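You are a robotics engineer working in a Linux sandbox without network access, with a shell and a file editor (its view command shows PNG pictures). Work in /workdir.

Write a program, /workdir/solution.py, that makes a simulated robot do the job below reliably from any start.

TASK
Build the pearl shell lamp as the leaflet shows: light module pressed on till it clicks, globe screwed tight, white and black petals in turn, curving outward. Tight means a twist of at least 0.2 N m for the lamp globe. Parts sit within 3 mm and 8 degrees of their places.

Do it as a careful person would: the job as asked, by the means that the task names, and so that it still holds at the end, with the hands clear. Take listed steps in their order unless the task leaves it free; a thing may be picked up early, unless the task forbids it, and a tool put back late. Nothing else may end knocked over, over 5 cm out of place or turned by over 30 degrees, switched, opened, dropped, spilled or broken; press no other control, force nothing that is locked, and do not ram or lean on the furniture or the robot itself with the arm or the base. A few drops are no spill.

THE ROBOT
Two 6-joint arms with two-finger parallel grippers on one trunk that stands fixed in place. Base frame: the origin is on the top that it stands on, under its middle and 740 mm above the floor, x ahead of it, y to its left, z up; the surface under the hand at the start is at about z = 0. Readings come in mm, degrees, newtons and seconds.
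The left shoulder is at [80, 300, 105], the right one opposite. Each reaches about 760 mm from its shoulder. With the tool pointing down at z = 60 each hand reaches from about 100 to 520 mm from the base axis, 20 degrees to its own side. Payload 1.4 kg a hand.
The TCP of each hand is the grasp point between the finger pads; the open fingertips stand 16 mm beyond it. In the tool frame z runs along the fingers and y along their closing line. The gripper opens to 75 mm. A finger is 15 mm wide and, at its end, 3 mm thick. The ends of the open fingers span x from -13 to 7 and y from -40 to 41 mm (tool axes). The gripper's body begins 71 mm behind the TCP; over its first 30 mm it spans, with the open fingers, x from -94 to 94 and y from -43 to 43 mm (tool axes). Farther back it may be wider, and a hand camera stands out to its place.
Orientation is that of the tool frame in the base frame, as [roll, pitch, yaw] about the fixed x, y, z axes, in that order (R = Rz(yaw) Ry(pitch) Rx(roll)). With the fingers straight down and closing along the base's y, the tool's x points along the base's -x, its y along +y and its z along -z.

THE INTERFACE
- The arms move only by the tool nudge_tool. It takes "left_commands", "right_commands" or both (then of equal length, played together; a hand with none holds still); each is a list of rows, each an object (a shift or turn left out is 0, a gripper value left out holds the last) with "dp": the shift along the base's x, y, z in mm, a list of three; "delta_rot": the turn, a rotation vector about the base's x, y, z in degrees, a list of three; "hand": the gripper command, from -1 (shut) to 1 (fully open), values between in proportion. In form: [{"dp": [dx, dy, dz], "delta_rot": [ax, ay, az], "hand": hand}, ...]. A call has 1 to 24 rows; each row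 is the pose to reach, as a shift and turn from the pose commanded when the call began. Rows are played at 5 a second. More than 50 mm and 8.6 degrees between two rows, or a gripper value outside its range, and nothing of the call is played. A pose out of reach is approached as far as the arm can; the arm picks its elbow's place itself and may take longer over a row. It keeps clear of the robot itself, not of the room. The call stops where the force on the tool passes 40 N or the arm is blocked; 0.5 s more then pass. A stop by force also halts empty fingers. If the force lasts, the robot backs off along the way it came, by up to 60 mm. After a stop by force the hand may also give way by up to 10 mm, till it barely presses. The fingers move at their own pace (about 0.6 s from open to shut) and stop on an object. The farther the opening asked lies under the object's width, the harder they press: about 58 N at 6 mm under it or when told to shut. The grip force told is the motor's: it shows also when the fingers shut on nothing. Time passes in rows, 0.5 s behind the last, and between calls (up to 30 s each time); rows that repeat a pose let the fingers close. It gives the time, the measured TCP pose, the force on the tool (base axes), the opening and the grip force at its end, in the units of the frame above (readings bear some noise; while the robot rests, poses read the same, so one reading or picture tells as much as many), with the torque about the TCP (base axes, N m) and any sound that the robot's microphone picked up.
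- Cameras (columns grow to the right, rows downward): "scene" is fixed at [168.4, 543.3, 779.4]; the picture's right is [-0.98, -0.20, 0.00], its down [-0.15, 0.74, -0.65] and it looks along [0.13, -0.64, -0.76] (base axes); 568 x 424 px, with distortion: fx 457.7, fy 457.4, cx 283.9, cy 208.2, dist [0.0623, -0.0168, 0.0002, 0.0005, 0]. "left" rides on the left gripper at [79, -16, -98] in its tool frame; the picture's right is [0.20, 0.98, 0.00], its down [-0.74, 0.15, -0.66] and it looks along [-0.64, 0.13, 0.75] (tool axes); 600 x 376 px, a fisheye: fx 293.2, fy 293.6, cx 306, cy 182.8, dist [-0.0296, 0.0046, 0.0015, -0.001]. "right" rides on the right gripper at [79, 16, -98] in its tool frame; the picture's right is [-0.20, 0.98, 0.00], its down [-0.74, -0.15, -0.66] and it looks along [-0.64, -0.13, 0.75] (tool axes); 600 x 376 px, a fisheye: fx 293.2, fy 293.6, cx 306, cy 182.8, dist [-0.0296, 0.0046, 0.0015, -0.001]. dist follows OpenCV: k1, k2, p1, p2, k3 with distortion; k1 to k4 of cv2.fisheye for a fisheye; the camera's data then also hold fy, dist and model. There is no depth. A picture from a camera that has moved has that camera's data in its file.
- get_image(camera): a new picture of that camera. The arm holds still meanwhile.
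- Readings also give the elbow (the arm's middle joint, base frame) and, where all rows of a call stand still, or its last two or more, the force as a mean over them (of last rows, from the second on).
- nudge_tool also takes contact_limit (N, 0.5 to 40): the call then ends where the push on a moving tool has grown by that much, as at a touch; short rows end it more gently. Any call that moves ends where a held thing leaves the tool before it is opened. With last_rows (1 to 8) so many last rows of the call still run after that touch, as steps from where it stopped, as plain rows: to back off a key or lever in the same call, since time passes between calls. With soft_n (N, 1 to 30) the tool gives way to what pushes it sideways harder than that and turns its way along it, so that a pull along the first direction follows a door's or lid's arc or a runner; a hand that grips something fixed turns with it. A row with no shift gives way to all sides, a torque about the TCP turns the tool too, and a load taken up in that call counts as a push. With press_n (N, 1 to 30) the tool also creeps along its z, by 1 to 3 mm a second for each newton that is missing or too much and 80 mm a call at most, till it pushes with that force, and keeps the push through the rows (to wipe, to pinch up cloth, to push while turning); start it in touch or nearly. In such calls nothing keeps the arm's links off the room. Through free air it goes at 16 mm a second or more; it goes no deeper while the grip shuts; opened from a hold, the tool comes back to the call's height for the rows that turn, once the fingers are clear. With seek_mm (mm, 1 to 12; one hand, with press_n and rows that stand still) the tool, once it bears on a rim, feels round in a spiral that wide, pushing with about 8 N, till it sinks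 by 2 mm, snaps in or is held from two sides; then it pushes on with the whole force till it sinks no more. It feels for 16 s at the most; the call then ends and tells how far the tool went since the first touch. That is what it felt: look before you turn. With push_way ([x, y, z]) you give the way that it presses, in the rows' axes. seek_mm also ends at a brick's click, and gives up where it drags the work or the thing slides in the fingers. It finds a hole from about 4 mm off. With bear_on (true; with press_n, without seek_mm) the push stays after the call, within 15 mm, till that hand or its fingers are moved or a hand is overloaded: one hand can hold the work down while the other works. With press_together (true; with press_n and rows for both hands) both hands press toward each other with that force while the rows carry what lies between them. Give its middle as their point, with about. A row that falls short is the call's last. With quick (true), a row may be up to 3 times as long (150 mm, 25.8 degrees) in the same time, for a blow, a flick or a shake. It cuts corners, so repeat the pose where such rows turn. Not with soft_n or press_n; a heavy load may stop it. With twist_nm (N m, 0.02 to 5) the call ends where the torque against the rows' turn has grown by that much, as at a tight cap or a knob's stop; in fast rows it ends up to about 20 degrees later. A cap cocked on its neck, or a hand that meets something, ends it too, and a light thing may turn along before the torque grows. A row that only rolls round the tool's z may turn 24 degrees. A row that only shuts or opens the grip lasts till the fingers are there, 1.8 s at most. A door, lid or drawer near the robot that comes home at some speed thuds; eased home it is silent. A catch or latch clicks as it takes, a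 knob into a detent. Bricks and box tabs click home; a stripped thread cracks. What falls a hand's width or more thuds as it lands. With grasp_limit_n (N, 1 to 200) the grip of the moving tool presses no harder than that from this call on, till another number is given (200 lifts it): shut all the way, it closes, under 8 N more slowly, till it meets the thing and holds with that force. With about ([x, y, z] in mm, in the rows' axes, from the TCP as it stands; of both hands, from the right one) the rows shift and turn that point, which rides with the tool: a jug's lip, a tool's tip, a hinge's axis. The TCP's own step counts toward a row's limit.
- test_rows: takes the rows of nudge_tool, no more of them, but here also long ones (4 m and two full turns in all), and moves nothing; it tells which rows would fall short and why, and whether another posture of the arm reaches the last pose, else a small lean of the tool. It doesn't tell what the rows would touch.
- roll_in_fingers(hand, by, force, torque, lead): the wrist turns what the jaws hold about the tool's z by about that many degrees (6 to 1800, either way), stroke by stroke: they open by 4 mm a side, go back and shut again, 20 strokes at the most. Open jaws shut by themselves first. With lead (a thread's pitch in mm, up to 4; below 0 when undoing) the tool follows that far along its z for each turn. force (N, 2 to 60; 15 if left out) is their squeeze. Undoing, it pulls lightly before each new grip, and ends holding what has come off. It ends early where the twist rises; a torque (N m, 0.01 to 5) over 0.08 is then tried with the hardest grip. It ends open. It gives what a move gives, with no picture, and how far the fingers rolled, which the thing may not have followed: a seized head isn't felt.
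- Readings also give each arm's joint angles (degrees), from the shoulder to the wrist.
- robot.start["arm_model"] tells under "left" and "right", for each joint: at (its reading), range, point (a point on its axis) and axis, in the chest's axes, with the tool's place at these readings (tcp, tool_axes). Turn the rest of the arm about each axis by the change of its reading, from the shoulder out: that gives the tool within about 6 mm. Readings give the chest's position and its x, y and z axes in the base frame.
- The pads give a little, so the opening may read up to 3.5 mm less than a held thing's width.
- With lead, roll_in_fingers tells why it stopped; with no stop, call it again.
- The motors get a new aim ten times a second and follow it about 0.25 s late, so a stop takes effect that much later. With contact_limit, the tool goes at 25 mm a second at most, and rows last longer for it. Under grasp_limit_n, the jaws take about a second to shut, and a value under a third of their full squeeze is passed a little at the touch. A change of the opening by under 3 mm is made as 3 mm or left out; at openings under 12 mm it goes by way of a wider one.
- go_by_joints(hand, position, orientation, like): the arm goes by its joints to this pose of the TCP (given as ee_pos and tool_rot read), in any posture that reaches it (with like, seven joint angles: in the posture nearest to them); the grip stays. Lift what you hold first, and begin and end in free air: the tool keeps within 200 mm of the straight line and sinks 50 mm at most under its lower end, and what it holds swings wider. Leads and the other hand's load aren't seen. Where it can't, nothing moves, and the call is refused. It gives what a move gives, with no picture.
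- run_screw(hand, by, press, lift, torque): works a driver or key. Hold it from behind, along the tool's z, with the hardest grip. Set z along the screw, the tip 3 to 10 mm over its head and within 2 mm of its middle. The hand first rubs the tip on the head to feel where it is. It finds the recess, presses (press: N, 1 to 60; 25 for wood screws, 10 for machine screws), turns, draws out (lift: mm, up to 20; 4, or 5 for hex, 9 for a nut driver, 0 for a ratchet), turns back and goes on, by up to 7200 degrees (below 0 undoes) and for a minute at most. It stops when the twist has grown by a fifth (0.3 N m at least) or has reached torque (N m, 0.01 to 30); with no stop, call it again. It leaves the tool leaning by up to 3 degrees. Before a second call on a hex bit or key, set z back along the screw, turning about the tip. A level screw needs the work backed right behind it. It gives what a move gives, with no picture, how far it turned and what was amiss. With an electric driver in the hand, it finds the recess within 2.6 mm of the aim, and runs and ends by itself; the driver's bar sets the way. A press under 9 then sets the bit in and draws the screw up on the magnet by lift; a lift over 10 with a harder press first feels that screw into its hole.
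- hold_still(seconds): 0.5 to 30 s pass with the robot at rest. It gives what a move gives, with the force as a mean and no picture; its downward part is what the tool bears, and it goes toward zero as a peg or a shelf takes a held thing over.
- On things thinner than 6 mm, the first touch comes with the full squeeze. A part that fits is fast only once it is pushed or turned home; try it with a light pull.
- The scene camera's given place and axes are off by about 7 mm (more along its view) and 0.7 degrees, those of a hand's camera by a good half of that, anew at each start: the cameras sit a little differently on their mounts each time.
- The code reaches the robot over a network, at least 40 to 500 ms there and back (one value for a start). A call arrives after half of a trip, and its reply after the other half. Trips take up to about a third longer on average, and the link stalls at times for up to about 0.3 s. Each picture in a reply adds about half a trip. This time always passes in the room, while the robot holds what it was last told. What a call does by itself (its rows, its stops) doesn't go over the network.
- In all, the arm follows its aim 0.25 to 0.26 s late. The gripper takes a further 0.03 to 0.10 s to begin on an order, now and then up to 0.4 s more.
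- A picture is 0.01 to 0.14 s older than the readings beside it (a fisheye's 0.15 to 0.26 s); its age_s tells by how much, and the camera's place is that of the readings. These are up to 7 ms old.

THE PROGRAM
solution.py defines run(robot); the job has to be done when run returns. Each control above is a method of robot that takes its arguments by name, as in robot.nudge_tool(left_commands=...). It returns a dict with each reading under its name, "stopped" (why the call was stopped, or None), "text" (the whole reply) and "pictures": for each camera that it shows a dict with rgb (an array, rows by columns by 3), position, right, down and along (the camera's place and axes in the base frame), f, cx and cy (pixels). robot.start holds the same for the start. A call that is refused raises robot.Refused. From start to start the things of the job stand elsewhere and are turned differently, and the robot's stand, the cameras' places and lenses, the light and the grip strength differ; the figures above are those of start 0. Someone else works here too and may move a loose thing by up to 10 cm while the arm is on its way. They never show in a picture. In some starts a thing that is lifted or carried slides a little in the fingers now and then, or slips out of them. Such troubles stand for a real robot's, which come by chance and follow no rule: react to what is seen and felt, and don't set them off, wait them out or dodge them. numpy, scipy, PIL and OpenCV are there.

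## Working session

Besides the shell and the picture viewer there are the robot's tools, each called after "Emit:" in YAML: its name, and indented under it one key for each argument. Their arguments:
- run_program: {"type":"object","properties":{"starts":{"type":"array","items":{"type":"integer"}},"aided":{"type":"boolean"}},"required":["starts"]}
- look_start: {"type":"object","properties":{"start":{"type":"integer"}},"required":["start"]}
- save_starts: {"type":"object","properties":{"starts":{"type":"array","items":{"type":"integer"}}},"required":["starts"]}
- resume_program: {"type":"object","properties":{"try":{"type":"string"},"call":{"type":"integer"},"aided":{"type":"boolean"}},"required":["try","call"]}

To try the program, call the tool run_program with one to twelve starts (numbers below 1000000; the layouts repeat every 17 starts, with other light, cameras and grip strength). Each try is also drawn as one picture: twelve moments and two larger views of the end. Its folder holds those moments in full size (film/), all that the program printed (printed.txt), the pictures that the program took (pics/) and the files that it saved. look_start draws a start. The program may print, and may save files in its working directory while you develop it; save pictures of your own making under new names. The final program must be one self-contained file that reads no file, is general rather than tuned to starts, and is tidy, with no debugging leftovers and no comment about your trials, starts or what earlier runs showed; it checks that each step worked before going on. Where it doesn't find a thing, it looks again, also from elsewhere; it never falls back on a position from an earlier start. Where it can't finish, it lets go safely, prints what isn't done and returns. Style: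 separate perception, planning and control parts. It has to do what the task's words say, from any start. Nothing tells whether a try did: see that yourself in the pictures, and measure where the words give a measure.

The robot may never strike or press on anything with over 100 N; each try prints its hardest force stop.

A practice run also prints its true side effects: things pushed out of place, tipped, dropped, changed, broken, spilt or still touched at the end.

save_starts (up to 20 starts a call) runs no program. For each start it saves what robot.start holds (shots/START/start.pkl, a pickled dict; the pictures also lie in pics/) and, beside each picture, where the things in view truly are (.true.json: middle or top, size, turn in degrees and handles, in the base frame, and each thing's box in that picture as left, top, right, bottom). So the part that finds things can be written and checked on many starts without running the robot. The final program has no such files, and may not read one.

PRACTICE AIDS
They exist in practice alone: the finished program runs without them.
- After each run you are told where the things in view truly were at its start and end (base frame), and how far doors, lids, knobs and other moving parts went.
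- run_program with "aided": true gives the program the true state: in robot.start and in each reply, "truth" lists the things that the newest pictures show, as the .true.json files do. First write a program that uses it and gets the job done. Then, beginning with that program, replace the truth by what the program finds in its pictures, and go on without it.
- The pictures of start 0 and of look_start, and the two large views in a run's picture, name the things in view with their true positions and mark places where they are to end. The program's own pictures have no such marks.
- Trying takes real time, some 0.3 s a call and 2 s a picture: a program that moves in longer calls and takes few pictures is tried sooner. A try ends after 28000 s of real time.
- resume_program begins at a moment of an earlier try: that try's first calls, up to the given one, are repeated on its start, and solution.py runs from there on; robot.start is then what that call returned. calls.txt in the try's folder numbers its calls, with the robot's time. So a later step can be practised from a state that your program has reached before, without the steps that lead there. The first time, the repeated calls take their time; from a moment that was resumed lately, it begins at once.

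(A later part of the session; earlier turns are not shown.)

```bash
cd /workdir; cat src/50_job.py
```

```text
# ======================================================================================
# THE JOB
# ======================================================================================

SURVEY = np.array([  # joint angles from which a hand's camera sees its half of the table
    [-50, -13, 102, 61, 87, 25], [-53, -25, 97, 78, 86, 23], [-45, -45, 116, 80, 82, 17], [0, -45, 116, 80, 82, 17],
    [0, -24, 96, 78, 90, 0], [0, -4, 93, 60, 90, 0], [33, -14, 84, 81, 84, 94], [29, -31, 111, 81, 85, 45],
    [45, -44, 115, 79, 90, 0], [50, -38, 102, 73, 72, 71]], float)
GRIPS = {"battery": 25, "module": 25, "globe": 25, "white petal": 20, "black petal": 20}  # in N
TRIES = 24  # steps that one part may take


class Job:
    """Builds the lamp stage by stage; after each step it plans anew from what the hands hold and the cameras see."""

    def __init__(self, robot):
        self.world = World(robot.start)
        self.heard = []
        self.hands = {side: Hand(robot, arm, self.heard) for side, arm in self.world.arms.items()}
        self.whites = self.slot = self.rested = None
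        self.last_seen = np.array([300.0, 0, 0])
        self.turned, self.tight, self.base_ready = 0.0, False, False

    @property
    def clicked(self):
        """Whether the module has snapped in and not come off since."""
        return [sound for sound in self.heard if sound in ("snap", "pop")][-1:] == ["snap"]

    # ---- moving about ----

    def posture(self, side):
        hand, load = self.hands[side], self.world.loads[side]
        if load is None:
            return Posture(hand.joints, hand.opening)
        return Posture(hand.joints, load.width, placed(load.pose, part_balls(load.kind)))

    def room(self, side):
        return Room(self.world, side, self.world.things, self.posture(other_side(side)))

    def travel(self, side, joints):
        hand, posture = self.hands[side], self.posture(side)
        if not joint_margin(joints) > 0:
            raise Trouble(f"the {side} arm can't reach its goal")
        way = self.room(side).path(hand.joints, joints, posture.gap, posture.load)
        if way is None:
            self.world.mishaps[side] = np.r_[self.world.mishaps[side], [joints]]
            raise Trouble(f"no free way for the {side} arm")
        hand.bias = np.zeros(6)
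        for corner in way:
            try:
                hand.play([corner])
            except Stopped as stop:
                if not re.search("left the tool|other arm", str(stop)):
                    ahead = hand.joints + 8 * unit(corner - hand.joints)
                    self.world.barred[side] = np.r_[self.world.barred[side], [ahead]]
                raise

    def park(self, side):
        if abs(self.hands[side].joints - PARKED).max() > 4:
            self.travel(side, PARKED)

    def reach(self, side, tool):
        """Brings a hand to rest at a pose."""
        hand = self.hands[side]
        self.travel(side, hand.arm.joints_for(tool))
        hand.settle(tool, tries=1)
        return hand

    def look_from(self, side, joints):
        hand = self.hands[side]
        self.park(other_side(side))
        self.travel(side, joints)
        hand.rest(2)
        return hand.look()

    def looks_at(self, point, count=3):
        """Pictures of a place from all round, taken one by one as they are asked for."""
        for side in nearer_first(point):
            for joints in viewpoints(Room(self.world, side, self.world.things), point, self.posture(side), count):
                yield self.look_from(side, joints)

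    def looks_over_table(self, near):
        for side, joints in itertools.product(nearer_first(near), SURVEY):
            posture = self.posture(side)
            if Room(self.world, side, self.world.things).clearance(joints[None], posture.gap, posture.load) > 15:
                yield self.look_from(side, joints)

    def looks_all_round(self, point):
        return itertools.chain(self.looks_at(point), self.looks_over_table(point))

    # ---- finding things ----

    def survey(self):
        world, views = self.world, []
        for side, hand in self.hands.items():
            own = []
            for joints in SURVEY:
                hand.play([joints] * 3)
                own.append(hand.picture())
            hand.play([PARKED])
            learn_table_colour(own)
            world.find_mount(own[::3])
            views += own
        for view in views:
            view.mask_fingers()
            view.even_light()
        world.find_base(views)
        if not world.all("base"):
            raise Trouble("the lamp's base is nowhere to be seen")
        world.calibrate()
        world.locate(world.base, views, 5)
        world.calibrate()
        world.find(world.missing(), views, (1.5, 0.5))
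        for slack in (5, 3):
            for thing in world.things:
                world.locate(thing, views, slack)
            world.calibrate()
        world.find(world.missing(), views)

    def search(self, kind):
        """Looks for a missing thing where one was last seen and then all over the table; a find is checked closely."""
        world, views, known = self.world, [], len(self.world.things)
        for side, hand in self.hands.items():
            hand.opening = hand.opening if world.loads[side] else OPEN
        for view in self.looks_all_round(self.last_seen * [1, 1, 0]):
            views.append(view)
            world.find([kind], views, since=-1)
            for thing in world.things[known:]:
                views += itertools.islice(self.looks_at(thing.middle), 2)
                for slack in (6, 3):
                    world.locate(thing, views, slack, most=4)
                if thing.evidence < 0.7:
                    world.things.remove(thing)
            if len(world.things) > known:
                return
        raise Trouble(f"the {kind} is nowhere to be seen")

    def lamp_in(self, view, leeway):
        """The lamp's pose by a picture. If it isn't where it was, it is looked for, and the step begins anew."""
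        world = self.world
        lamp = world.sight_lamp(view)
        if lamp is None:
            looks = itertools.chain([view], self.looks_all_round(world.base.middle))
            found = any(world.find_lamp(look) for look in looks)
            raise Trouble("the lamp had to be looked for" if found else "the lamp is nowhere to be seen")
        if norm(difference(lamp, world.base.pose)) > leeway:
            world.move_lamp(lamp)
            raise Trouble("the lamp has moved")
        return lamp

    def face_lamp(self, side, tool):
        """Brings a hand to a pose by the lamp; gives the lamp's pose as the hand's camera finds it on the way."""
        world, load = self.world, self.world.loads[side]
        self.park(other_side(side))
        hand = self.reach(side, vantage(self.room(side), tool, self.posture(side), load))
        view = hand.look()
        if load is not None:
            self.check_load(side, view)
        before, lamp = world.base.pose, self.lamp_in(view, 12)
        world.move_lamp(lamp)
        if norm(difference(tool, hand.tool)) > 8:
            hand.glide(lamp @ inv(before) @ tool)
        return lamp

    def check_load(self, side, view=None):
        """Makes sure that a hand still holds its part, and how."""
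        hand, load = self.hands[side], self.world.loads[side]
        if not load.fills(hand.gap):
            raise Trouble(f"the {side} hand has lost the {load.kind}")
        return load.width < 10 or load.refine(view or hand.look(), hand.arm.mount)

    def check_fitted(self, thing, view):
        """Makes sure that a part sits in its seat; otherwise it counts as a loose one again."""
        for look in itertools.chain([view], self.looks_at(thing.middle, 2)):
            offset = self.world.sight_fitted(look, thing)
            if offset is not None:
                return
        self.world.things.remove(thing)
        self.world.fallen.add(thing.kind)
        self.last_seen = thing.middle
        raise Trouble(f"the {thing.kind} is not in its seat")

    # ---- the steps ----

    def take(self, hand, kind, grasp, pose):
        """Closes a hand on a part that lies at this pose, from where the hand waits before it."""
        tool = pose @ grasp.tool
        low = apply(tool, hand_balls(hand.side, round(grasp.opening))[:, :3])[:, 2].min() < 4.5
        hand.glide(shift(z=-1.0 * low) @ tool, pace=5)
        slip = unscrew(inv(hand.tool) @ tool) * [1, 0, 1, 0, 1, 0]
        hand.shut(HARDEST_GRIP if grasp.width < 10 else GRIPS[kind])
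        load = Load(kind, grasp.width, screw(slip) @ inv(grasp.tool if grasp.squared is None else grasp.squared))
        if not load.fills(hand.gap):
            hand.open(grasp.opening)
            hand.glide(tool @ shift(z=-APPROACH))
            raise Trouble(f"the {hand.side} hand has missed the {kind}")
        load.width, load.doubt = hand.gap, load.slack(2.0 if is_petal(kind) else 0.8)
        return load

    def pick(self, thing, step):
        world, grasp, hand = self.world, step.grasp, self.hands[step.side]
        self.park(other_side(step.side))
        hand.opening = float(grasp.opening)
        self.reach(step.side, step.tool @ shift(z=-APPROACH))
        spin, self.last_seen = inv(thing.pose) @ step.pose, thing.middle
        for slack in (4, 1.5):
            if slack < 4:
                hand.settle(thing.pose @ spin @ grasp.tool @ shift(z=-28), tries=2)
            view = hand.look()
            sighting = world.sight(view, thing, thing.doubt(slack, slack, 1.5, 2.0 if is_petal(thing.kind) else 0.7))
            if not sighting.good:
                world.things.remove(thing)
                hand.glide(step.tool @ shift(z=-APPROACH))
                return self.search(thing.kind)
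            thing.pose = view.pose @ sighting.pose
            if norm(difference(thing.pose @ spin @ grasp.tool, step.tool)) > 8:
                return hand.glide(step.tool @ shift(z=-APPROACH))
        world.things.remove(thing)
        self.rested = thing.pose
        world.loads[hand.side] = self.take(hand, thing.kind, grasp, thing.pose @ spin)
        hand.glide(shift(z=45) @ hand.tool, pace=10)
        return self.check_load(hand.side)

    def hand_over(self, side, step):
        world, load, taker = self.world, self.world.loads[side], self.hands[step.side]
        self.park(step.side)
        giver = self.reach(side, step.pose @ inv(load.pose))
        self.check_load(side)
        pose = giver.tool @ load.pose
        taker.opening = float(step.grasp.opening)
        self.reach(step.side, pose @ step.grasp.tool @ shift(z=-APPROACH))
        view = taker.look()
        doubt = Thing(load.kind, pose).doubt(3, 1.5, 3, 1.5)
        sighting = load.best_fit(view, inv(giver.tool) @ view.pose, doubt, giver.fingers_in(view), (0.4, 0.12))
        if sighting.good:
            expected, pose = pose, view.pose @ sighting.pose
            if norm(difference(pose, expected)[3:]) > 9 and is_petal(load.kind):
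                load.swing_like(replace(load, pose=inv(giver.tool) @ pose))
                raise Trouble(f"the {load.kind} has swung in the fingers")
        taker.settle(pose @ step.grasp.tool @ shift(z=-30), tries=2)
        taken = self.take(taker, load.kind, step.grasp, pose)
        world.loads = {side: None, step.side: taken}
        giver.open(load.width + 16)
        giver.glide(giver.tool @ shift(z=-APPROACH))
        taker.rest(1)
        view = giver.look()
        taken.refine(view, inv(taker.tool) @ view.pose, taker.fingers_in(view), (2.0, 0.7))
        self.check_load(step.side)
        self.park(side)

    def lay(self, step):
        load = self.world.loads[step.side]
        self.park(other_side(step.side))
        hand = self.reach(step.side, shift(z=45) @ step.tool)
        self.check_load(step.side)
        tool = step.pose @ inv(load.pose)
        hand.glide(shift(z=12) @ tool)
        hand.glide(tool, pace=4)
        self.let_go(hand, Thing(load.kind, step.pose), tool)

    def let_go(self, hand, thing, tool):
        hand.open(self.world.loads[hand.side].width + 20)
        self.world.loads[hand.side] = None
        self.world.things.append(thing)
        hand.glide(tool @ shift(z=-50), pace=10)

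    def fit(self, step):
        world, load, hand = self.world, self.world.loads[step.side], self.hands[step.side]
        entry, seat = entry_for(load.kind, step.grasp), inv(world.base.pose) @ step.pose
        hover = entry.pose(step.pose, entry.landing + (entry.depth + HOVER) * UP)
        lamp = self.face_lamp(step.side, hover @ inv(load.pose))
        mouth = lamp @ seat @ shift(z=entry.depth)
        try:
            depth = insert(hand, load, mouth, entry)
        except Stopped:
            depth = 0
        if depth < 0.7 * entry.depth or load.kind == "globe" and not self.clicked:
            hand.glide(shift(z=HOVER + max(mouth[2, 3] - (hand.tool @ load.pose)[2, 3], 0)) @ hand.tool, pace=5)
            raise Trouble(f"the {load.kind} has not gone in well")
        if load.kind == "globe":
            seat, self.turned = shift(z=GLOBE_LOOSE), 0.0
        tool, thing = hand.tool, Thing(load.kind, world.base.pose @ seat, seat=seat)
        hand.glide(tool)
        self.let_go(hand, thing, tool)
        self.check_fitted(thing, hand.look())

    def watch_from(self, side, joints):
        """Takes a hand to a post by the lamp; gives its picture and the lamp's pose in that."""
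        hand = self.hands[side]
        self.travel(side, joints)
        hand.rest(3)
        view = hand.look()
        return view, self.lamp_in(view, 14)

    def fit_petal(self, step):
        """One hand plants the petal while the other hand's camera watches its foot, from two posts in turn."""
        world, load, hand = self.world, self.world.loads[step.side], self.hands[step.side]
        watcher, entry = self.hands[other_side(step.side)], entry_for(load.kind, step.grasp)
        mouth = step.pose @ shift(z=entry.depth)
        hover, low = entry.pose(mouth, entry.landing + STANDOFF * UP, 0.5), entry.pose(mouth, entry.landing + 10 * UP)
        posts = watch_pair(world, step, hover, low)
        if not posts:
            raise Trouble("no place to watch the slot from")
        watch, watcher.opening, depth = Watch(world, watcher, hand, mouth), 0.0, 0.0
        self.park(step.side)
        watch.aim(*self.watch_from(watcher.side, posts[0]))
        self.reach(step.side, hover @ inv(load.pose))
        try:
            watch.look()
            hand.settle(low @ inv(watch.held.pose), tries=2)
            watch.look()
            view, lamp = self.watch_from(watcher.side, posts[1])
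            watch.aim(view, lamp)
            watch.look(view=view)
            for _ in range(2):
                depth = plant(hand, watch, entry)
                if depth > entry.depth - 4:
                    break
                hand.glide(shift(z=7 + max(depth, 0)) @ hand.tool, pace=5)
            else:
                raise Trouble(f"the {load.kind} has not gone in well")
        except Trouble:
            load.swing_like(watch.held)
            hand.glide(shift(z=np.clip((hover - hand.tool @ watch.held.pose)[2, 3], 5, 40)) @ hand.tool, pace=6)
            raise
        tool, thing = hand.tool, Thing(load.kind, step.pose, seat=inv(world.base.pose) @ step.pose)
        hand.glide(shift(z=-1) @ tool)
        self.let_go(hand, thing, tool)
        self.check_fitted(thing, watcher.look())

    def press_module(self):
        if self.world.all("globe") and self.world.all("globe")[0].seat is not None:
            raise Trouble("the module has come loose under the globe")
        found = press_step(self.world, [side for side, load in self.world.loads.items() if load is None])
        if found is None:
            return self.put_down()
        side, tool = found
        hand, on_lamp = self.hands[side], inv(self.world.base.pose) @ tool
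        hand.opening = 0.0
        lamp = self.face_lamp(side, tool @ shift(z=-40))
        hand.shut(HARDEST_GRIP)
        press(hand, lamp @ on_lamp)
        return hand.glide(tool @ shift(z=-40))

    def begin_stroke(self, height, span, clockwise=True):
        """Brings an open hand round the lamp's axis; gives the hand and the tool poses of its stroke."""
        found = best_stroke(self.world, height, span)
        if found is None:
            raise Trouble("no hand can turn there")
        side, stroke = found[0], found[1][::1 if clockwise else -1]
        hand, on_lamp = self.hands[side], inv(self.world.base.pose) @ stroke
        hand.opening = OPEN
        stroke = self.face_lamp(side, stroke[0] @ shift(z=-APPROACH)) @ on_lamp
        hand.settle(stroke[0] @ shift(z=-10))
        return hand, stroke

    def turn_base(self):
        """Turns the base by its socket if one of its slots is out of the hands' reach."""
        angle = base_turn(self.world)
        self.base_ready = angle == 0
        if angle:
            hand, stroke = self.begin_stroke(SOCKET_HOLD, max(abs(angle) + STROKE_STEP, 18), angle < 0)
            hand.glide(stroke[0])
            hand.shut(HARDEST_GRIP)
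            with suppress(Stopped):
                hand.play(hand.arm.joints_for(stroke[:int(abs(angle) / STROKE_STEP) + 2]) + hand.bias)
            hand.rest(2)
            hand.glide(hand.tool)
            hand.open(OPEN)
            hand.glide(hand.tool @ shift(z=-APPROACH))
            any(self.world.find_lamp(look) for look in self.looks_all_round(self.world.base.middle))

    def screw_globe(self):
        """Turns the globe till it resists, and then once more, slowly and with a firmer grip."""
        hand, stroke = self.begin_stroke(GLOBE_HOLD, STROKE_MOST)
        span = STROKE_STEP * (len(stroke) - 1)
        for _ in range(int(1250 / span) + 1):
            share, resisted = turn_stroke(hand, stroke, 16)
            self.turned += share * span
            if resisted:
                break
        self.tight = turn_stroke(hand, stroke[:5], 25, split=4)[1] and self.turned > 600
        hand.glide(stroke[0] @ shift(z=-APPROACH))
        if self.tight:
            globe = self.world.all("globe")[0]
            globe.seat = shift(z=GLOBE_TIGHT)
            globe.pose = self.world.base.pose @ globe.seat
            self.world.sight_fitted(hand.look(), globe)

    # ---- choosing the next step ----

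    def free_seats(self, kind):
        """The seats that are left for a kind of part, by their slots."""
        base = self.world.base.pose
        if not is_petal(kind):
            return {0: base @ shift(z=SEATS[kind][1])}
        self.whites = self.whites or white_slots(self.world)
        return {slot: slot_pose(base, slot) for slot in self.world.open_slots
                if (slot in self.whites) == (kind == "white petal")}

    def held_grasp(self, side):
        load = self.world.loads[side]
        return Grasp(inv(load.pose), min(load.width + 16, OPEN), load.width)

    def install(self, kind):
        """Takes one step toward fitting the parts of this kind."""
        world = self.world
        for side, load in world.loads.items():
            if load is not None:
                return self.carry_on(side, load) if load.kind == kind else self.put_down()
        if kind in world.missing():
            return self.search(kind)
        seats = self.free_seats(kind)
        pairs = petal_matches(world, kind, list(seats), world.things)[1] if is_petal(kind) else [(world.loose(kind)[0], 0)]
        for thing, self.slot in pairs:
            step = Planner(world, kind, [(seats[self.slot], 0)]).from_table(thing.pose)
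            if step is not None:
                return self.pick(thing, step)
        blocker = blocker_step(world, world.loose(kind))
        if blocker is None:
            raise Trouble(f"no way to take the {kind}")
        return self.pick(*blocker)

    def carry_on(self, side, load):
        seats = [(seat, LAY_COST / 2 * (slot != self.slot)) for slot, seat in self.free_seats(load.kind).items()]
        self.carry_out(side, Planner(self.world, load.kind, seats).from_hand(side, self.held_grasp(side), self.rested))

    def carry_out(self, side, step):
        load = self.world.loads[side]
        if step is None:
            raise Trouble(f"no way on for the {load.kind}")
        if step.action == "pass":
            self.hand_over(side, step)
        elif step.action == "lay":
            self.lay(step)
        elif is_petal(load.kind):
            self.fit_petal(step)
        else:
            self.fit(step)

    def put_down(self):
        """Lays whatever the hands hold on a free place of the table; a pinched petal is first taken by its tab."""
        for side in [*SIDES, *SIDES]:
            load = self.world.loads[side]
            if load is not None:
                planner, grasp = Planner(self.world, load.kind, []), self.held_grasp(side)
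                steps = planner.passes_back(side, grasp) if load.width < 10 else (
                    lay_places(planner.rooms[side], load.kind, grasp))
                self.carry_out(side, next(iter(steps), None))

    def recover(self):
        """Notes the postures in which a step has failed, and whether a part has been lost."""
        for side, hand in self.hands.items():
            self.world.mishaps[side] = np.r_[self.world.mishaps[side], [hand.joints]]
            load = self.world.loads[side]
            if load is not None:
                hand.rest(2)
                if not load.fills(hand.gap):
                    self.last_seen = hand.tool[:3, 3]
                    self.world.loads[side] = None
                    self.world.fallen.add(load.kind)
                    hand.open(load.width + 20)

    def stages(self):
        """The leaflet's steps in order: their names, whether they are done, and what takes them a step further."""
        def fitting(kind):
            for number in range(WANTED[kind]):
                name = f"fitting {kind} {number + 1}" if is_petal(kind) else f"fitting the {kind}"
                yield name, sum(thing.kind == kind for thing in self.world.fitted) > number, lambda: self.install(kind)

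        yield "finding the base", bool(self.world.all("base")), self.survey
        yield "turning the base", self.base_ready, self.turn_base
        yield from fitting("battery")
        yield from fitting("module")
        yield "pressing the module on", self.clicked, self.press_module
        yield from fitting("globe")
        yield "screwing the globe tight", self.tight, self.screw_globe
        yield from fitting("white petal")
        yield from fitting("black petal")

    def advance(self, action):
        try:
            action()
        except Trouble as trouble:
            print(f"Trying again: {trouble}.")
            with suppress(Trouble):
                self.recover()

    def run(self):
        tries = Counter()
        while True:
            left = [(name, action) for name, done, action in self.stages() if not done]
            if not left or tries[left[0][0]] == TRIES:
                break
            tries[left[0][0]] += 1
            self.advance(left[0][1])
        self.advance(self.put_down)
        for side in SIDES:
            self.advance(partial(self.park, side))
        print("Not done: " + ", ".join(name for name, _ in left) if left else "The lamp is built.")


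def run(robot):
    Job(robot).run()
```

```bash
cd /workdir; cat src/25_world.py
```

```text
# ---- the things on the table ----

WANTED = {"base": 1, "rack": 2, "globe": 1, "battery": 1, "module": 1, "white petal": 3, "black petal": 3}
BLOBS = {  # material, the height at which it shows, and the least and the most area there
    "rack": (WOOD, 15, 2500, 25000), "globe": (CREAM, 29, 1300, 12000), "battery": (BLUE, 22, 350, 5000),
    "module": (WHITE, 24, 300, 2500), "white petal": (PEARL, 10, 600, 9000), "black petal": (TEAL, 10, 500, 9000)}
PETAL_RESTS = [  # hollow side up, hollow side down, and leaning on something with the tip or the tab
    shift(z=14) @ turn("x", 109), shift(z=2.5) @ turn("x", 74) @ turn("z", 180),
    shift(z=2.5) @ turn("x", 90), shift(z=22) @ turn("x", 119), shift(z=2.5) @ turn("x", 62) @ turn("z", 180)]


def is_petal(kind):
    return kind.endswith("petal")


def resting_poses(kind):
    """The poses, about the origin, in which a part rests steadily on the table."""
    if is_petal(kind):
        return [shift(0, 50) @ rest for rest in PETAL_RESTS[:2]]
    shape = SHAPES[kind]
    lying = shift(-shape.middle[2], 0, shape.points[:, 0].max()) @ turn("y", 90)
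    return [np.eye(4), lying] + [shift(z=2 * shape.middle[2]) @ turn("x", 180)] * (kind != "globe")


def in_work_area(points):
    x, y = points[..., 0], points[..., 1]
    return (x > 0) & (x < 640) & (abs(y) < 630)


@dataclass(eq=False)
class Thing:
    kind: str
    pose: np.ndarray
    sightings: list = field(default_factory=list)
    seat: np.ndarray = None  # once it is part of the lamp, its pose in the frame of the lamp's base

    def __post_init__(self):
        self.rest = self.pose

    @property
    def shape(self):
        return SHAPES[self.kind]

    @property
    def middle(self):
        return apply(self.pose, self.shape.middle)

    @property
    def evidence(self):
        """How strongly the pictures speak for this thing; one in which it is missing speaks against it."""
        return sum(s.seen * (s.match - 0.5) * 2 for s in self.sightings)

    def doubt(self, sideways, heading_spread, height=0.0, tilt=0.0, pivot=None):
        """The covariance of the pose of this thing, given in level axes about its middle."""
        turns = 0.1 if self.kind in ("battery", "module", "globe") and abs(self.pose[2, 2]) > 0.9 else heading_spread
        spreads = [sideways, sideways, max(height, 0.1), max(tilt, 0.1), max(tilt, 0.1), turns]
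        return covariance(spreads, inv(self.pose) @ shift(*(self.middle if pivot is None else pivot)))

    def resting(self):
        """The pose in which the thing would rest, and the inverse covariance of its own about that.

        A petal may lean on something at any angle, but mostly touches the table somewhere.
        """
        if not is_petal(self.kind):
            return self.rest, inv(self.doubt(100, 60, 0.2, 0.1))
        points = apply(self.pose, self.shape.points)
        lowest = points[points[:, 2].argmin()]
        if lowest[2] > 6:
            return self.rest, inv(self.doubt(100, 60, 8, 15))
        return shift(z=-lowest[2]) @ self.pose, inv(self.doubt(100, 60, 0.7, 8, lowest))

    def settle(self):
        """Moves the pose to where the sightings agree best."""
        sightings = [s for s in self.sightings if s.good]
        places = [s.arm.tool(s.joints) @ s.arm.mount @ s.pose for s in sightings]
        for width in (1e3, 8, 4, 4) if sightings else ():
            rest, information = self.resting()
            slope = information @ unscrew(inv(self.pose) @ rest)
            for sighting, error in zip(sightings, unscrew(inv(places) @ self.pose)):
                miss = sighting.offset - sighting.weights @ error
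                weighted = sighting.weights.T / (1 + miss @ miss / width ** 2)
                information, slope = information + weighted @ sighting.weights, slope + weighted @ miss
            self.pose = self.pose @ screw(np.linalg.solve(information, slope))


@dataclass(eq=False)
class Load:
    """A part in a hand: the fingers' gap on it, its pose in the tool's frame, and that pose's covariance."""

    kind: str
    width: float
    pose: np.ndarray
    doubt: np.ndarray = field(default_factory=lambda: np.zeros((6, 6)))

    def fills(self, gap):
        return self.width - 3 < gap < self.width + 5

    def slack(self, size):
        """The covariance of a slide and a swing between the pads."""
        return covariance(size * np.array([1, 0.2, 1, 0.4, 1.5, 0.4]), inv(self.pose) @ shift(z=8))

    def best_fit(self, view, camera, search, others, wobble):
        """The part as a picture from this pose in the tool's frame shows it, even if it has swung or slid."""
        fits = []
        for swing, drop in ((0, 0), (10, 0), (-10, 0), (0, 6), (22, 0), (-22, 0), (38, 0), (-38, 0)):
            guess = inv(camera) @ shift(z=8 + drop) @ turn("y", swing) @ shift(z=-8) @ self.pose
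            fits.append(sight(view, SHAPES[self.kind], guess, search, others, wobble))
            if fits[0].quality > 0.7:
                break
        return max(fits, key=lambda fit: fit.quality + (0.35 if fit.good else 0.1) * (fit is fits[0]))

    def take_in(self, fit, camera, blur):
        miss = fit.offset - fit.weights @ unscrew(inv(camera @ fit.pose) @ self.pose)
        for size in (0.2, 1.5, 8):
            doubt = self.doubt + self.slack(size)
            spread = inv(fit.weights @ (doubt + blur) @ fit.weights.T + np.eye(6))
            if miss @ spread @ miss < 20:
                break
        gain = doubt @ fit.weights.T @ spread
        self.pose, self.doubt = self.pose @ screw(gain @ miss), doubt - gain @ fit.weights @ doubt

    def refine(self, view, camera, others=(), wobble=(0.3, 0.1)):
        """Corrects the pose by a picture taken from this pose in the tool's frame; tells whether the part was seen."""
        search = self.doubt + self.slack(1.5) + covariance(np.repeat(wobble, 3), inv(self.pose) @ camera)
        fit = self.best_fit(view, camera, search, others, wobble)
        if fit.good:
            self.take_in(fit, camera, 0)
        return fit.good

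    def follow(self, view, camera, others):
        """The same for a picture from the other hand, which tells little of the part's distance."""
        fit = self.best_fit(view, camera, self.doubt + self.slack(0.7), others, (0.2, 0.05))
        seen = fit.seen * fit.match > 0.15
        if seen:
            depth = 0.3 * np.r_[(inv(self.pose) @ camera)[:3, 3], 0, 0, 0]
            self.take_in(fit, camera, np.outer(depth, depth))
        return seen

    def swing_like(self, other):
        """Takes on another estimate's turn about the pads."""
        pads = np.array([0, 0, 8.0])
        self.pose = shift(*pads) @ make_pose(np.zeros(3), other.pose[:3, :3]) @ shift(*-apply(inv(self.pose), pads))


class Fingers:
    """The ends of both fingers, as one shape in the tool's frame."""

    def __init__(self, gap):
        self.shapes = finger_shapes(gap)
        self.points, self.middle = self.shapes[0].points[4:], np.zeros(3)

    def outline(self, eye):
        points, *rest = map(np.concatenate, zip(*(shape.outline(eye) for shape in self.shapes)))
        return [values[points[:, 2] > -36] for values in (points, *rest)]


def slot_of(seat):
    return round(heading(seat[:2, 3]) / 60) % 6


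def levelled(pose):
    return shift(*pose[:2, 3]) @ turn("z", heading(pose[:, 0]))


def nearest_turn(pose, like):
    """Of the six poses in which the base looks the same, the one nearest to another."""
    return pose @ turn("z", 60 * round(wrapped(heading(like[:, 0]) - heading(pose[:, 0])) / 60))


def hexagon_pose(view):
    """The base's pose from its ring of slots in one picture, or None."""
    marks = view.on_plane(view.slots, BASE_TOP)
    marks = marks[in_work_area(marks)]
    ring = apply(turn("z", np.arange(6) * 60.0), [[SLOT_RING, 0, BASE_TOP]])[:, 0]
    best, fewest = None, 2
    for one, other in itertools.permutations(marks, 2):
        if abs(norm(other - one) - SLOT_RING) < 12:
            pose = shift(*(one + other) / 2) @ turn("z", heading(other - one) - 120) @ shift(*-(ring[0] + ring[1]) / 2)
            misses = norm(apply(pose, ring)[:, None] - marks, axis=2).min(1)
            count = np.sum(np.maximum(1 - (misses / 20) ** 2, 0))
            if count > fewest + 0.3:
                best, fewest = pose, count - 0.3
    return best


def blob_guesses(view, kind, chances, tumbled):
    """For each patch of a thing's colour in a picture, the poses in which the thing might lie there."""
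    material, height, least, most = BLOBS[kind]
    chance = chances[..., material] + {PEARL: chances[..., WHITE], WHITE: chances[..., BRASS]}.get(material, 0)
    mask = ((cv2.blur(chance, (3, 3)) > 0.5) & (view.free > 0)).astype(np.uint8)
    count, labels, boxes, _ = cv2.connectedComponentsWithStats(cv2.morphologyEx(mask, cv2.MORPH_OPEN, np.ones((3, 3))))
    eye = view.pose[:3, 3]
    for label in np.flatnonzero((boxes[:, 4] > 60) & (boxes[:, 4] < 40000) & (np.arange(count) > 0)):
        points = view.on_plane(view.camera.grid[labels == label], height)
        areas = norm(points - eye, axis=1) ** 3 / (eye[2] - height) / view.camera.focal.prod()
        centre = np.average(points, 0, areas)
        if not (least < areas.sum() < most and in_work_area(centre)) or norm(centre - eye) > 3 * eye[2]:
            continue
        if material == WHITE and chances[labels == label][:, WHITE].mean() < 0.3:
            continue
        along = np.linalg.eigh(np.cov(points[:, :2].T, aweights=areas))[1][:, 1]
        frame = shift(*centre[:2]) @ turn("z", heading(along))
        low, high = np.percentile(apply(inv(frame), points)[:, 0], [0.5, 99.5])
        if kind == "rack":
            poses = [frame @ shift(x) for x in (low + 110, high - 110)]
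        elif is_petal(kind):
            poses = [frame @ turn("z", a) @ shift(0, 56) @ rest for a in (90, -90) for rest in PETAL_RESTS]
        else:
            upright, lying, *upside_down = resting_poses(kind)
            rolled = [turn("z", a) @ shift(-5 * (kind == "globe")) @ lying for a in range(0, 360, 30)]
            rests = rolled + [upright, *upside_down] if tumbled else rolled if kind == "globe" else [upright]
            poses = list(frame @ np.array(rests))
        yield areas.sum() / norm(centre - eye), centre, poses


class World:
    """The arms' calibration and the things that have been found."""

    def __init__(self, start):
        self.arms = {side: ArmModel(side, start) for side in SIDES}
        self.things = []
        self.loads = dict.fromkeys(SIDES)
        self.mounts = []
        self.fallen = set()  # the kinds of part that may have tumbled
        self.mishaps = {side: np.zeros((0, 6)) for side in SIDES}  # the postures in which steps have failed
        self.barred = {side: np.zeros((0, 6)) for side in SIDES}  # and those that an arm could not pass

    def all(self, kind):
        return [thing for thing in self.things if thing.kind == kind]

    def loose(self, kind):
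        return [thing for thing in self.all(kind) if thing.seat is None]

    @property
    def base(self):
        return self.all("base")[0]

    @property
    def fitted(self):
        return [thing for thing in self.things if thing.seat is not None]

    @property
    def open_slots(self):
        taken = [slot_of(thing.seat) for thing in self.fitted if is_petal(thing.kind)]
        return [slot for slot in range(6) if slot not in taken]

    def move_lamp(self, pose):
        self.base.pose = levelled(pose)
        for thing in self.fitted:
            thing.pose = self.base.pose @ thing.seat

    def sight_lamp(self, view):
        """The lamp's pose by one picture, or None. It bears the arm's errors there, and so holds for moves nearby."""
        for slack in (3, 8):
            sighting = self.sight(view, self.base, self.base.doubt(slack, slack / 2, 2.0, 1.0))
            if sighting.marks >= 2 or sighting.match * sighting.seen > 0.2 and sighting.match > 0.65:
                return view.pose @ sighting.pose
        return None

    def find_lamp(self, view):
        """Follows the lamp to where a picture shows it; tells whether it does."""
        before, pose = self.base.pose, hexagon_pose(view)
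        if pose is not None:
            self.move_lamp(nearest_turn(pose, before))
        pose = self.sight_lamp(view)
        self.move_lamp(before if pose is None else pose)
        return pose is not None

    def sight_fitted(self, view, thing):
        """The pose of a fitted part in the frame of its seat, or None if the picture doesn't show it."""
        lamp = self.sight_lamp(view)
        if lamp is None:
            return None
        kept, thing.pose = thing.pose, lamp @ thing.seat
        sighting = self.sight(view, thing, thing.doubt(1.5, 2, 3, 2.5))
        seat, thing.pose = thing.pose, kept
        return inv(seat) @ view.pose @ sighting.pose if sighting.good else None

    @property
    def free_ahead(self):
        """Up to where the table is free of the leaflet: at least as far as the parts lie."""
        return max([LEAFLET_FOOT] + [apply(t.pose, t.shape.points)[:, 0].max() + 15 for t in self.things])

    def missing(self):
        kinds = [thing.kind for thing in [*self.things, *self.loads.values()] if thing]
        return [kind for kind, count in WANTED.items() if kinds.count(kind) < count]

    def sight(self, view, thing, doubt, **options):
        """Fits a thing in a picture, minding what stands before it."""
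        camera = inv(view.pose)
        middle = apply(camera, thing.middle)
        load = self.loads[view.arm.side]
        others = [(SHAPES[load.kind], inv(view.arm.mount) @ load.pose)] if load else []
        for other in self.things:
            place = apply(camera, other.middle)
            apart = np.radians(angle_between(place, middle))
            if other is not thing and apart < other.shape.radius / norm(place) + thing.shape.radius / norm(middle):
                others.append((other.shape, camera @ other.pose))
        return sight(view, thing.shape, camera @ thing.pose, doubt, others, **options)

    def locate(self, thing, views, slack, wobble=(0.4, 0.12), most=99):
        """Fits a thing in the nearest pictures that show it, and sets its pose from them."""
        ranked = []
        for view in views:
            pose = view.pose
            shown = view.shows(apply(inv(pose) @ thing.pose, thing.shape.points[::3])).mean()
            if shown > 0.3 and norm(thing.middle - pose[:3, 3]) < min(700, 3.5 * pose[2, 3]):
                ranked.append((norm(thing.middle - pose[:3, 3]) / shown, len(ranked), view))
        tilt = 1.5 * slack if is_petal(thing.kind) else 0.2 * slack
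        doubt = thing.doubt(slack, 1.5 * slack if thing.kind != "rack" else 0.6 * slack, 0.5 * slack, tilt)
        thing.sightings = [self.sight(view, thing, doubt, wobble=wobble) for *_, view in sorted(ranked)[:most]]
        thing.settle()

    def find_mount(self, views):
        """Finds where a camera sits from the outline of the fingers before it."""
        arm = views[0].arm
        for spreads in ([4, 0.5], [1.5, 0.4]):
            doubt = covariance(np.repeat(spreads, 3), arm.mount)
            found = [sight(view, Fingers(view.gap), inv(arm.mount), doubt, wobble=(0.3, 0.05)) for view in views]
            self.mounts = [s for s in self.mounts if s.arm is not arm] + [s for s in found if s.good]
            self.calibrate()

    def calibrate(self):
        """Adjusts both arms' models and the things' poses together, so that all sightings agree."""
        things = [thing for thing in self.things if any(s.good for s in thing.sightings)]
        arms, size = list(self.arms.values()), len(ArmModel.SPREAD)
        pairs = [(k, s) for k, thing in enumerate(things) for s in thing.sightings if s.good]
        owners, sightings = zip(*pairs + [(-1, s) for s in self.mounts]) if pairs or self.mounts else ((), ())
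        if not sightings:
            return
        owners, joints = np.array(owners), np.array([s.joints for s in sightings])
        undo, weights = inv([s.pose for s in sightings]), np.array([s.weights for s in sightings])
        offsets, first = np.array([s.offset for s in sightings]), np.array([s.arm is arms[0] for s in sightings])
        starts = np.array([thing.pose for thing in things] + [np.eye(4)])
        rests, holds = zip(*[thing.resting() for thing in things], (np.eye(4), np.eye(6)))
        rests, holds = inv(rests), np.linalg.cholesky(holds).swapaxes(1, 2)

        def misfit(values):
            poses = starts @ screw(values[2 * size:].reshape(-1, 6))
            relative = np.zeros((len(sightings), 4, 4))
            for arm, own, chosen in zip(arms, values[:2 * size].reshape(2, size), (first, ~first)):
                arm.values = own
                in_tool = inv(arm.tool(joints[chosen])) @ poses[owners[chosen]]
                in_tool[owners[chosen] < 0] = np.eye(4)
                relative[chosen] = inv(arm.mount) @ in_tool
            misses = (weights @ unscrew(undo @ relative)[..., None])[..., 0] - offsets
            misses /= (1 + np.sum(misses ** 2, 1, keepdims=True) / 16) ** 0.35
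            priors = [(arm.values - arm.EXPECTED) / arm.SPREAD for arm in arms]
            return np.concatenate([misses.ravel(), (holds @ unscrew(rests @ poses)[..., None]).ravel(), *priors])

        values = np.concatenate([arm.values for arm in arms] + [np.zeros(6 * len(starts))])
        values = least_squares(misfit, values, x_scale="jac", ftol=1e-3, max_nfev=15).x
        misfit(values)
        for thing, step in zip(things, values[2 * size:].reshape(-1, 6)):
            thing.pose = thing.pose @ screw(step)

    def find_base(self, views):
        """Finds the base by its slots, even while the arms are not yet calibrated."""
        found = []
        for view in views:
            pose = hexagon_pose(view)
            if pose is not None:
                guess = Thing("base", pose)
                fit = sight(view, guess.shape, inv(view.pose) @ pose, guess.doubt(8, 4, 15, 4))
                if fit.marks >= 3 and fit.match > 0.5:
                    found.append((fit.marks + fit.match, view.pose @ fit.pose, view))
        if found:
            best = max(found, key=lambda find: find[0])[1]
            base = Thing("base", levelled(best))
            self.things.append(base)
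            for _, pose, view in found:
                expected = inv(view.pose) @ nearest_turn(pose, best)
                base.sightings.append(sight(view, base.shape, expected, base.doubt(2, 1, 2, 1)))

    def find(self, kinds, views, wobble=(0.4, 0.12), since=0):
        """Looks for missing things in the pictures from one on; a find has to fit in all that show its place."""
        patches = {kind: [] for kind in kinds}
        for view in views[since:]:
            chances = beliefs(view.colours(view.rgb))
            for kind in kinds:
                patches[kind] += [(*guess, view) for guess in blob_guesses(view, kind, chances, kind in self.fallen)]
        for kind in kinds:
            found = []
            for _, centre, poses, view in sorted(patches[kind], key=lambda patch: -patch[0]):
                sure = self.all(kind) + [thing for thing in found if thing.evidence > 1.5]
                if not any(self.covers(thing, centre) for thing in sure):
                    found += self.best_guess(kind, poses, view, views, wobble)
            for thing in sorted(found, key=lambda thing: -thing.evidence):
                if kind in self.missing() and not any(self.same(thing, other) for other in self.things):
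                    self.things.append(thing)

    @staticmethod
    def covers(thing, point):
        along = apply(inv(thing.pose), point)
        return abs(along[0]) < 110 and abs(along[1]) < 25 if thing.kind == "rack" else (
            norm((point - thing.middle)[:2]) < 22)

    @staticmethod
    def same(thing, other):
        return norm(thing.middle - other.middle) < 18 or thing.kind == other.kind == "rack" and (
            World.covers(thing, other.middle))

    def best_guess(self, kind, poses, view, views, wobble):
        guesses = [Thing(kind, pose) for pose in poses]
        guesses.sort(key=lambda guess: -likeness(view, guess))
        for guess in guesses[:4]:
            self.locate(guess, [view], 6, wobble)
        guesses = [guess for guess in guesses[:4] if guess.evidence > 0]
        for guess in guesses:
            for slack in (6, 3):
                self.locate(guess, views, slack, wobble, most=4)
        return sorted((guess for guess in guesses if guess.evidence > 0.4), key=lambda guess: -guess.evidence)[:1]


def likeness(view, thing):
    """How well the colours in a picture suit a thing in its present pose, each material counting alike."""
    pose, shape = inv(view.pose) @ thing.pose, thing.shape
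    faces = shape.facing(inv(pose)[:3, 3]) & (shape.materials != TABLE)
    materials = shape.materials[faces]
    colours = view.colours(sample(view.rgb, view.camera.project(apply(pose, shape.centres[faces]))[None])[0])
    chances = beliefs(colours, materials)[np.arange(len(materials)), materials]
    return sum(chances[materials == material].mean() for material in set(materials))
```

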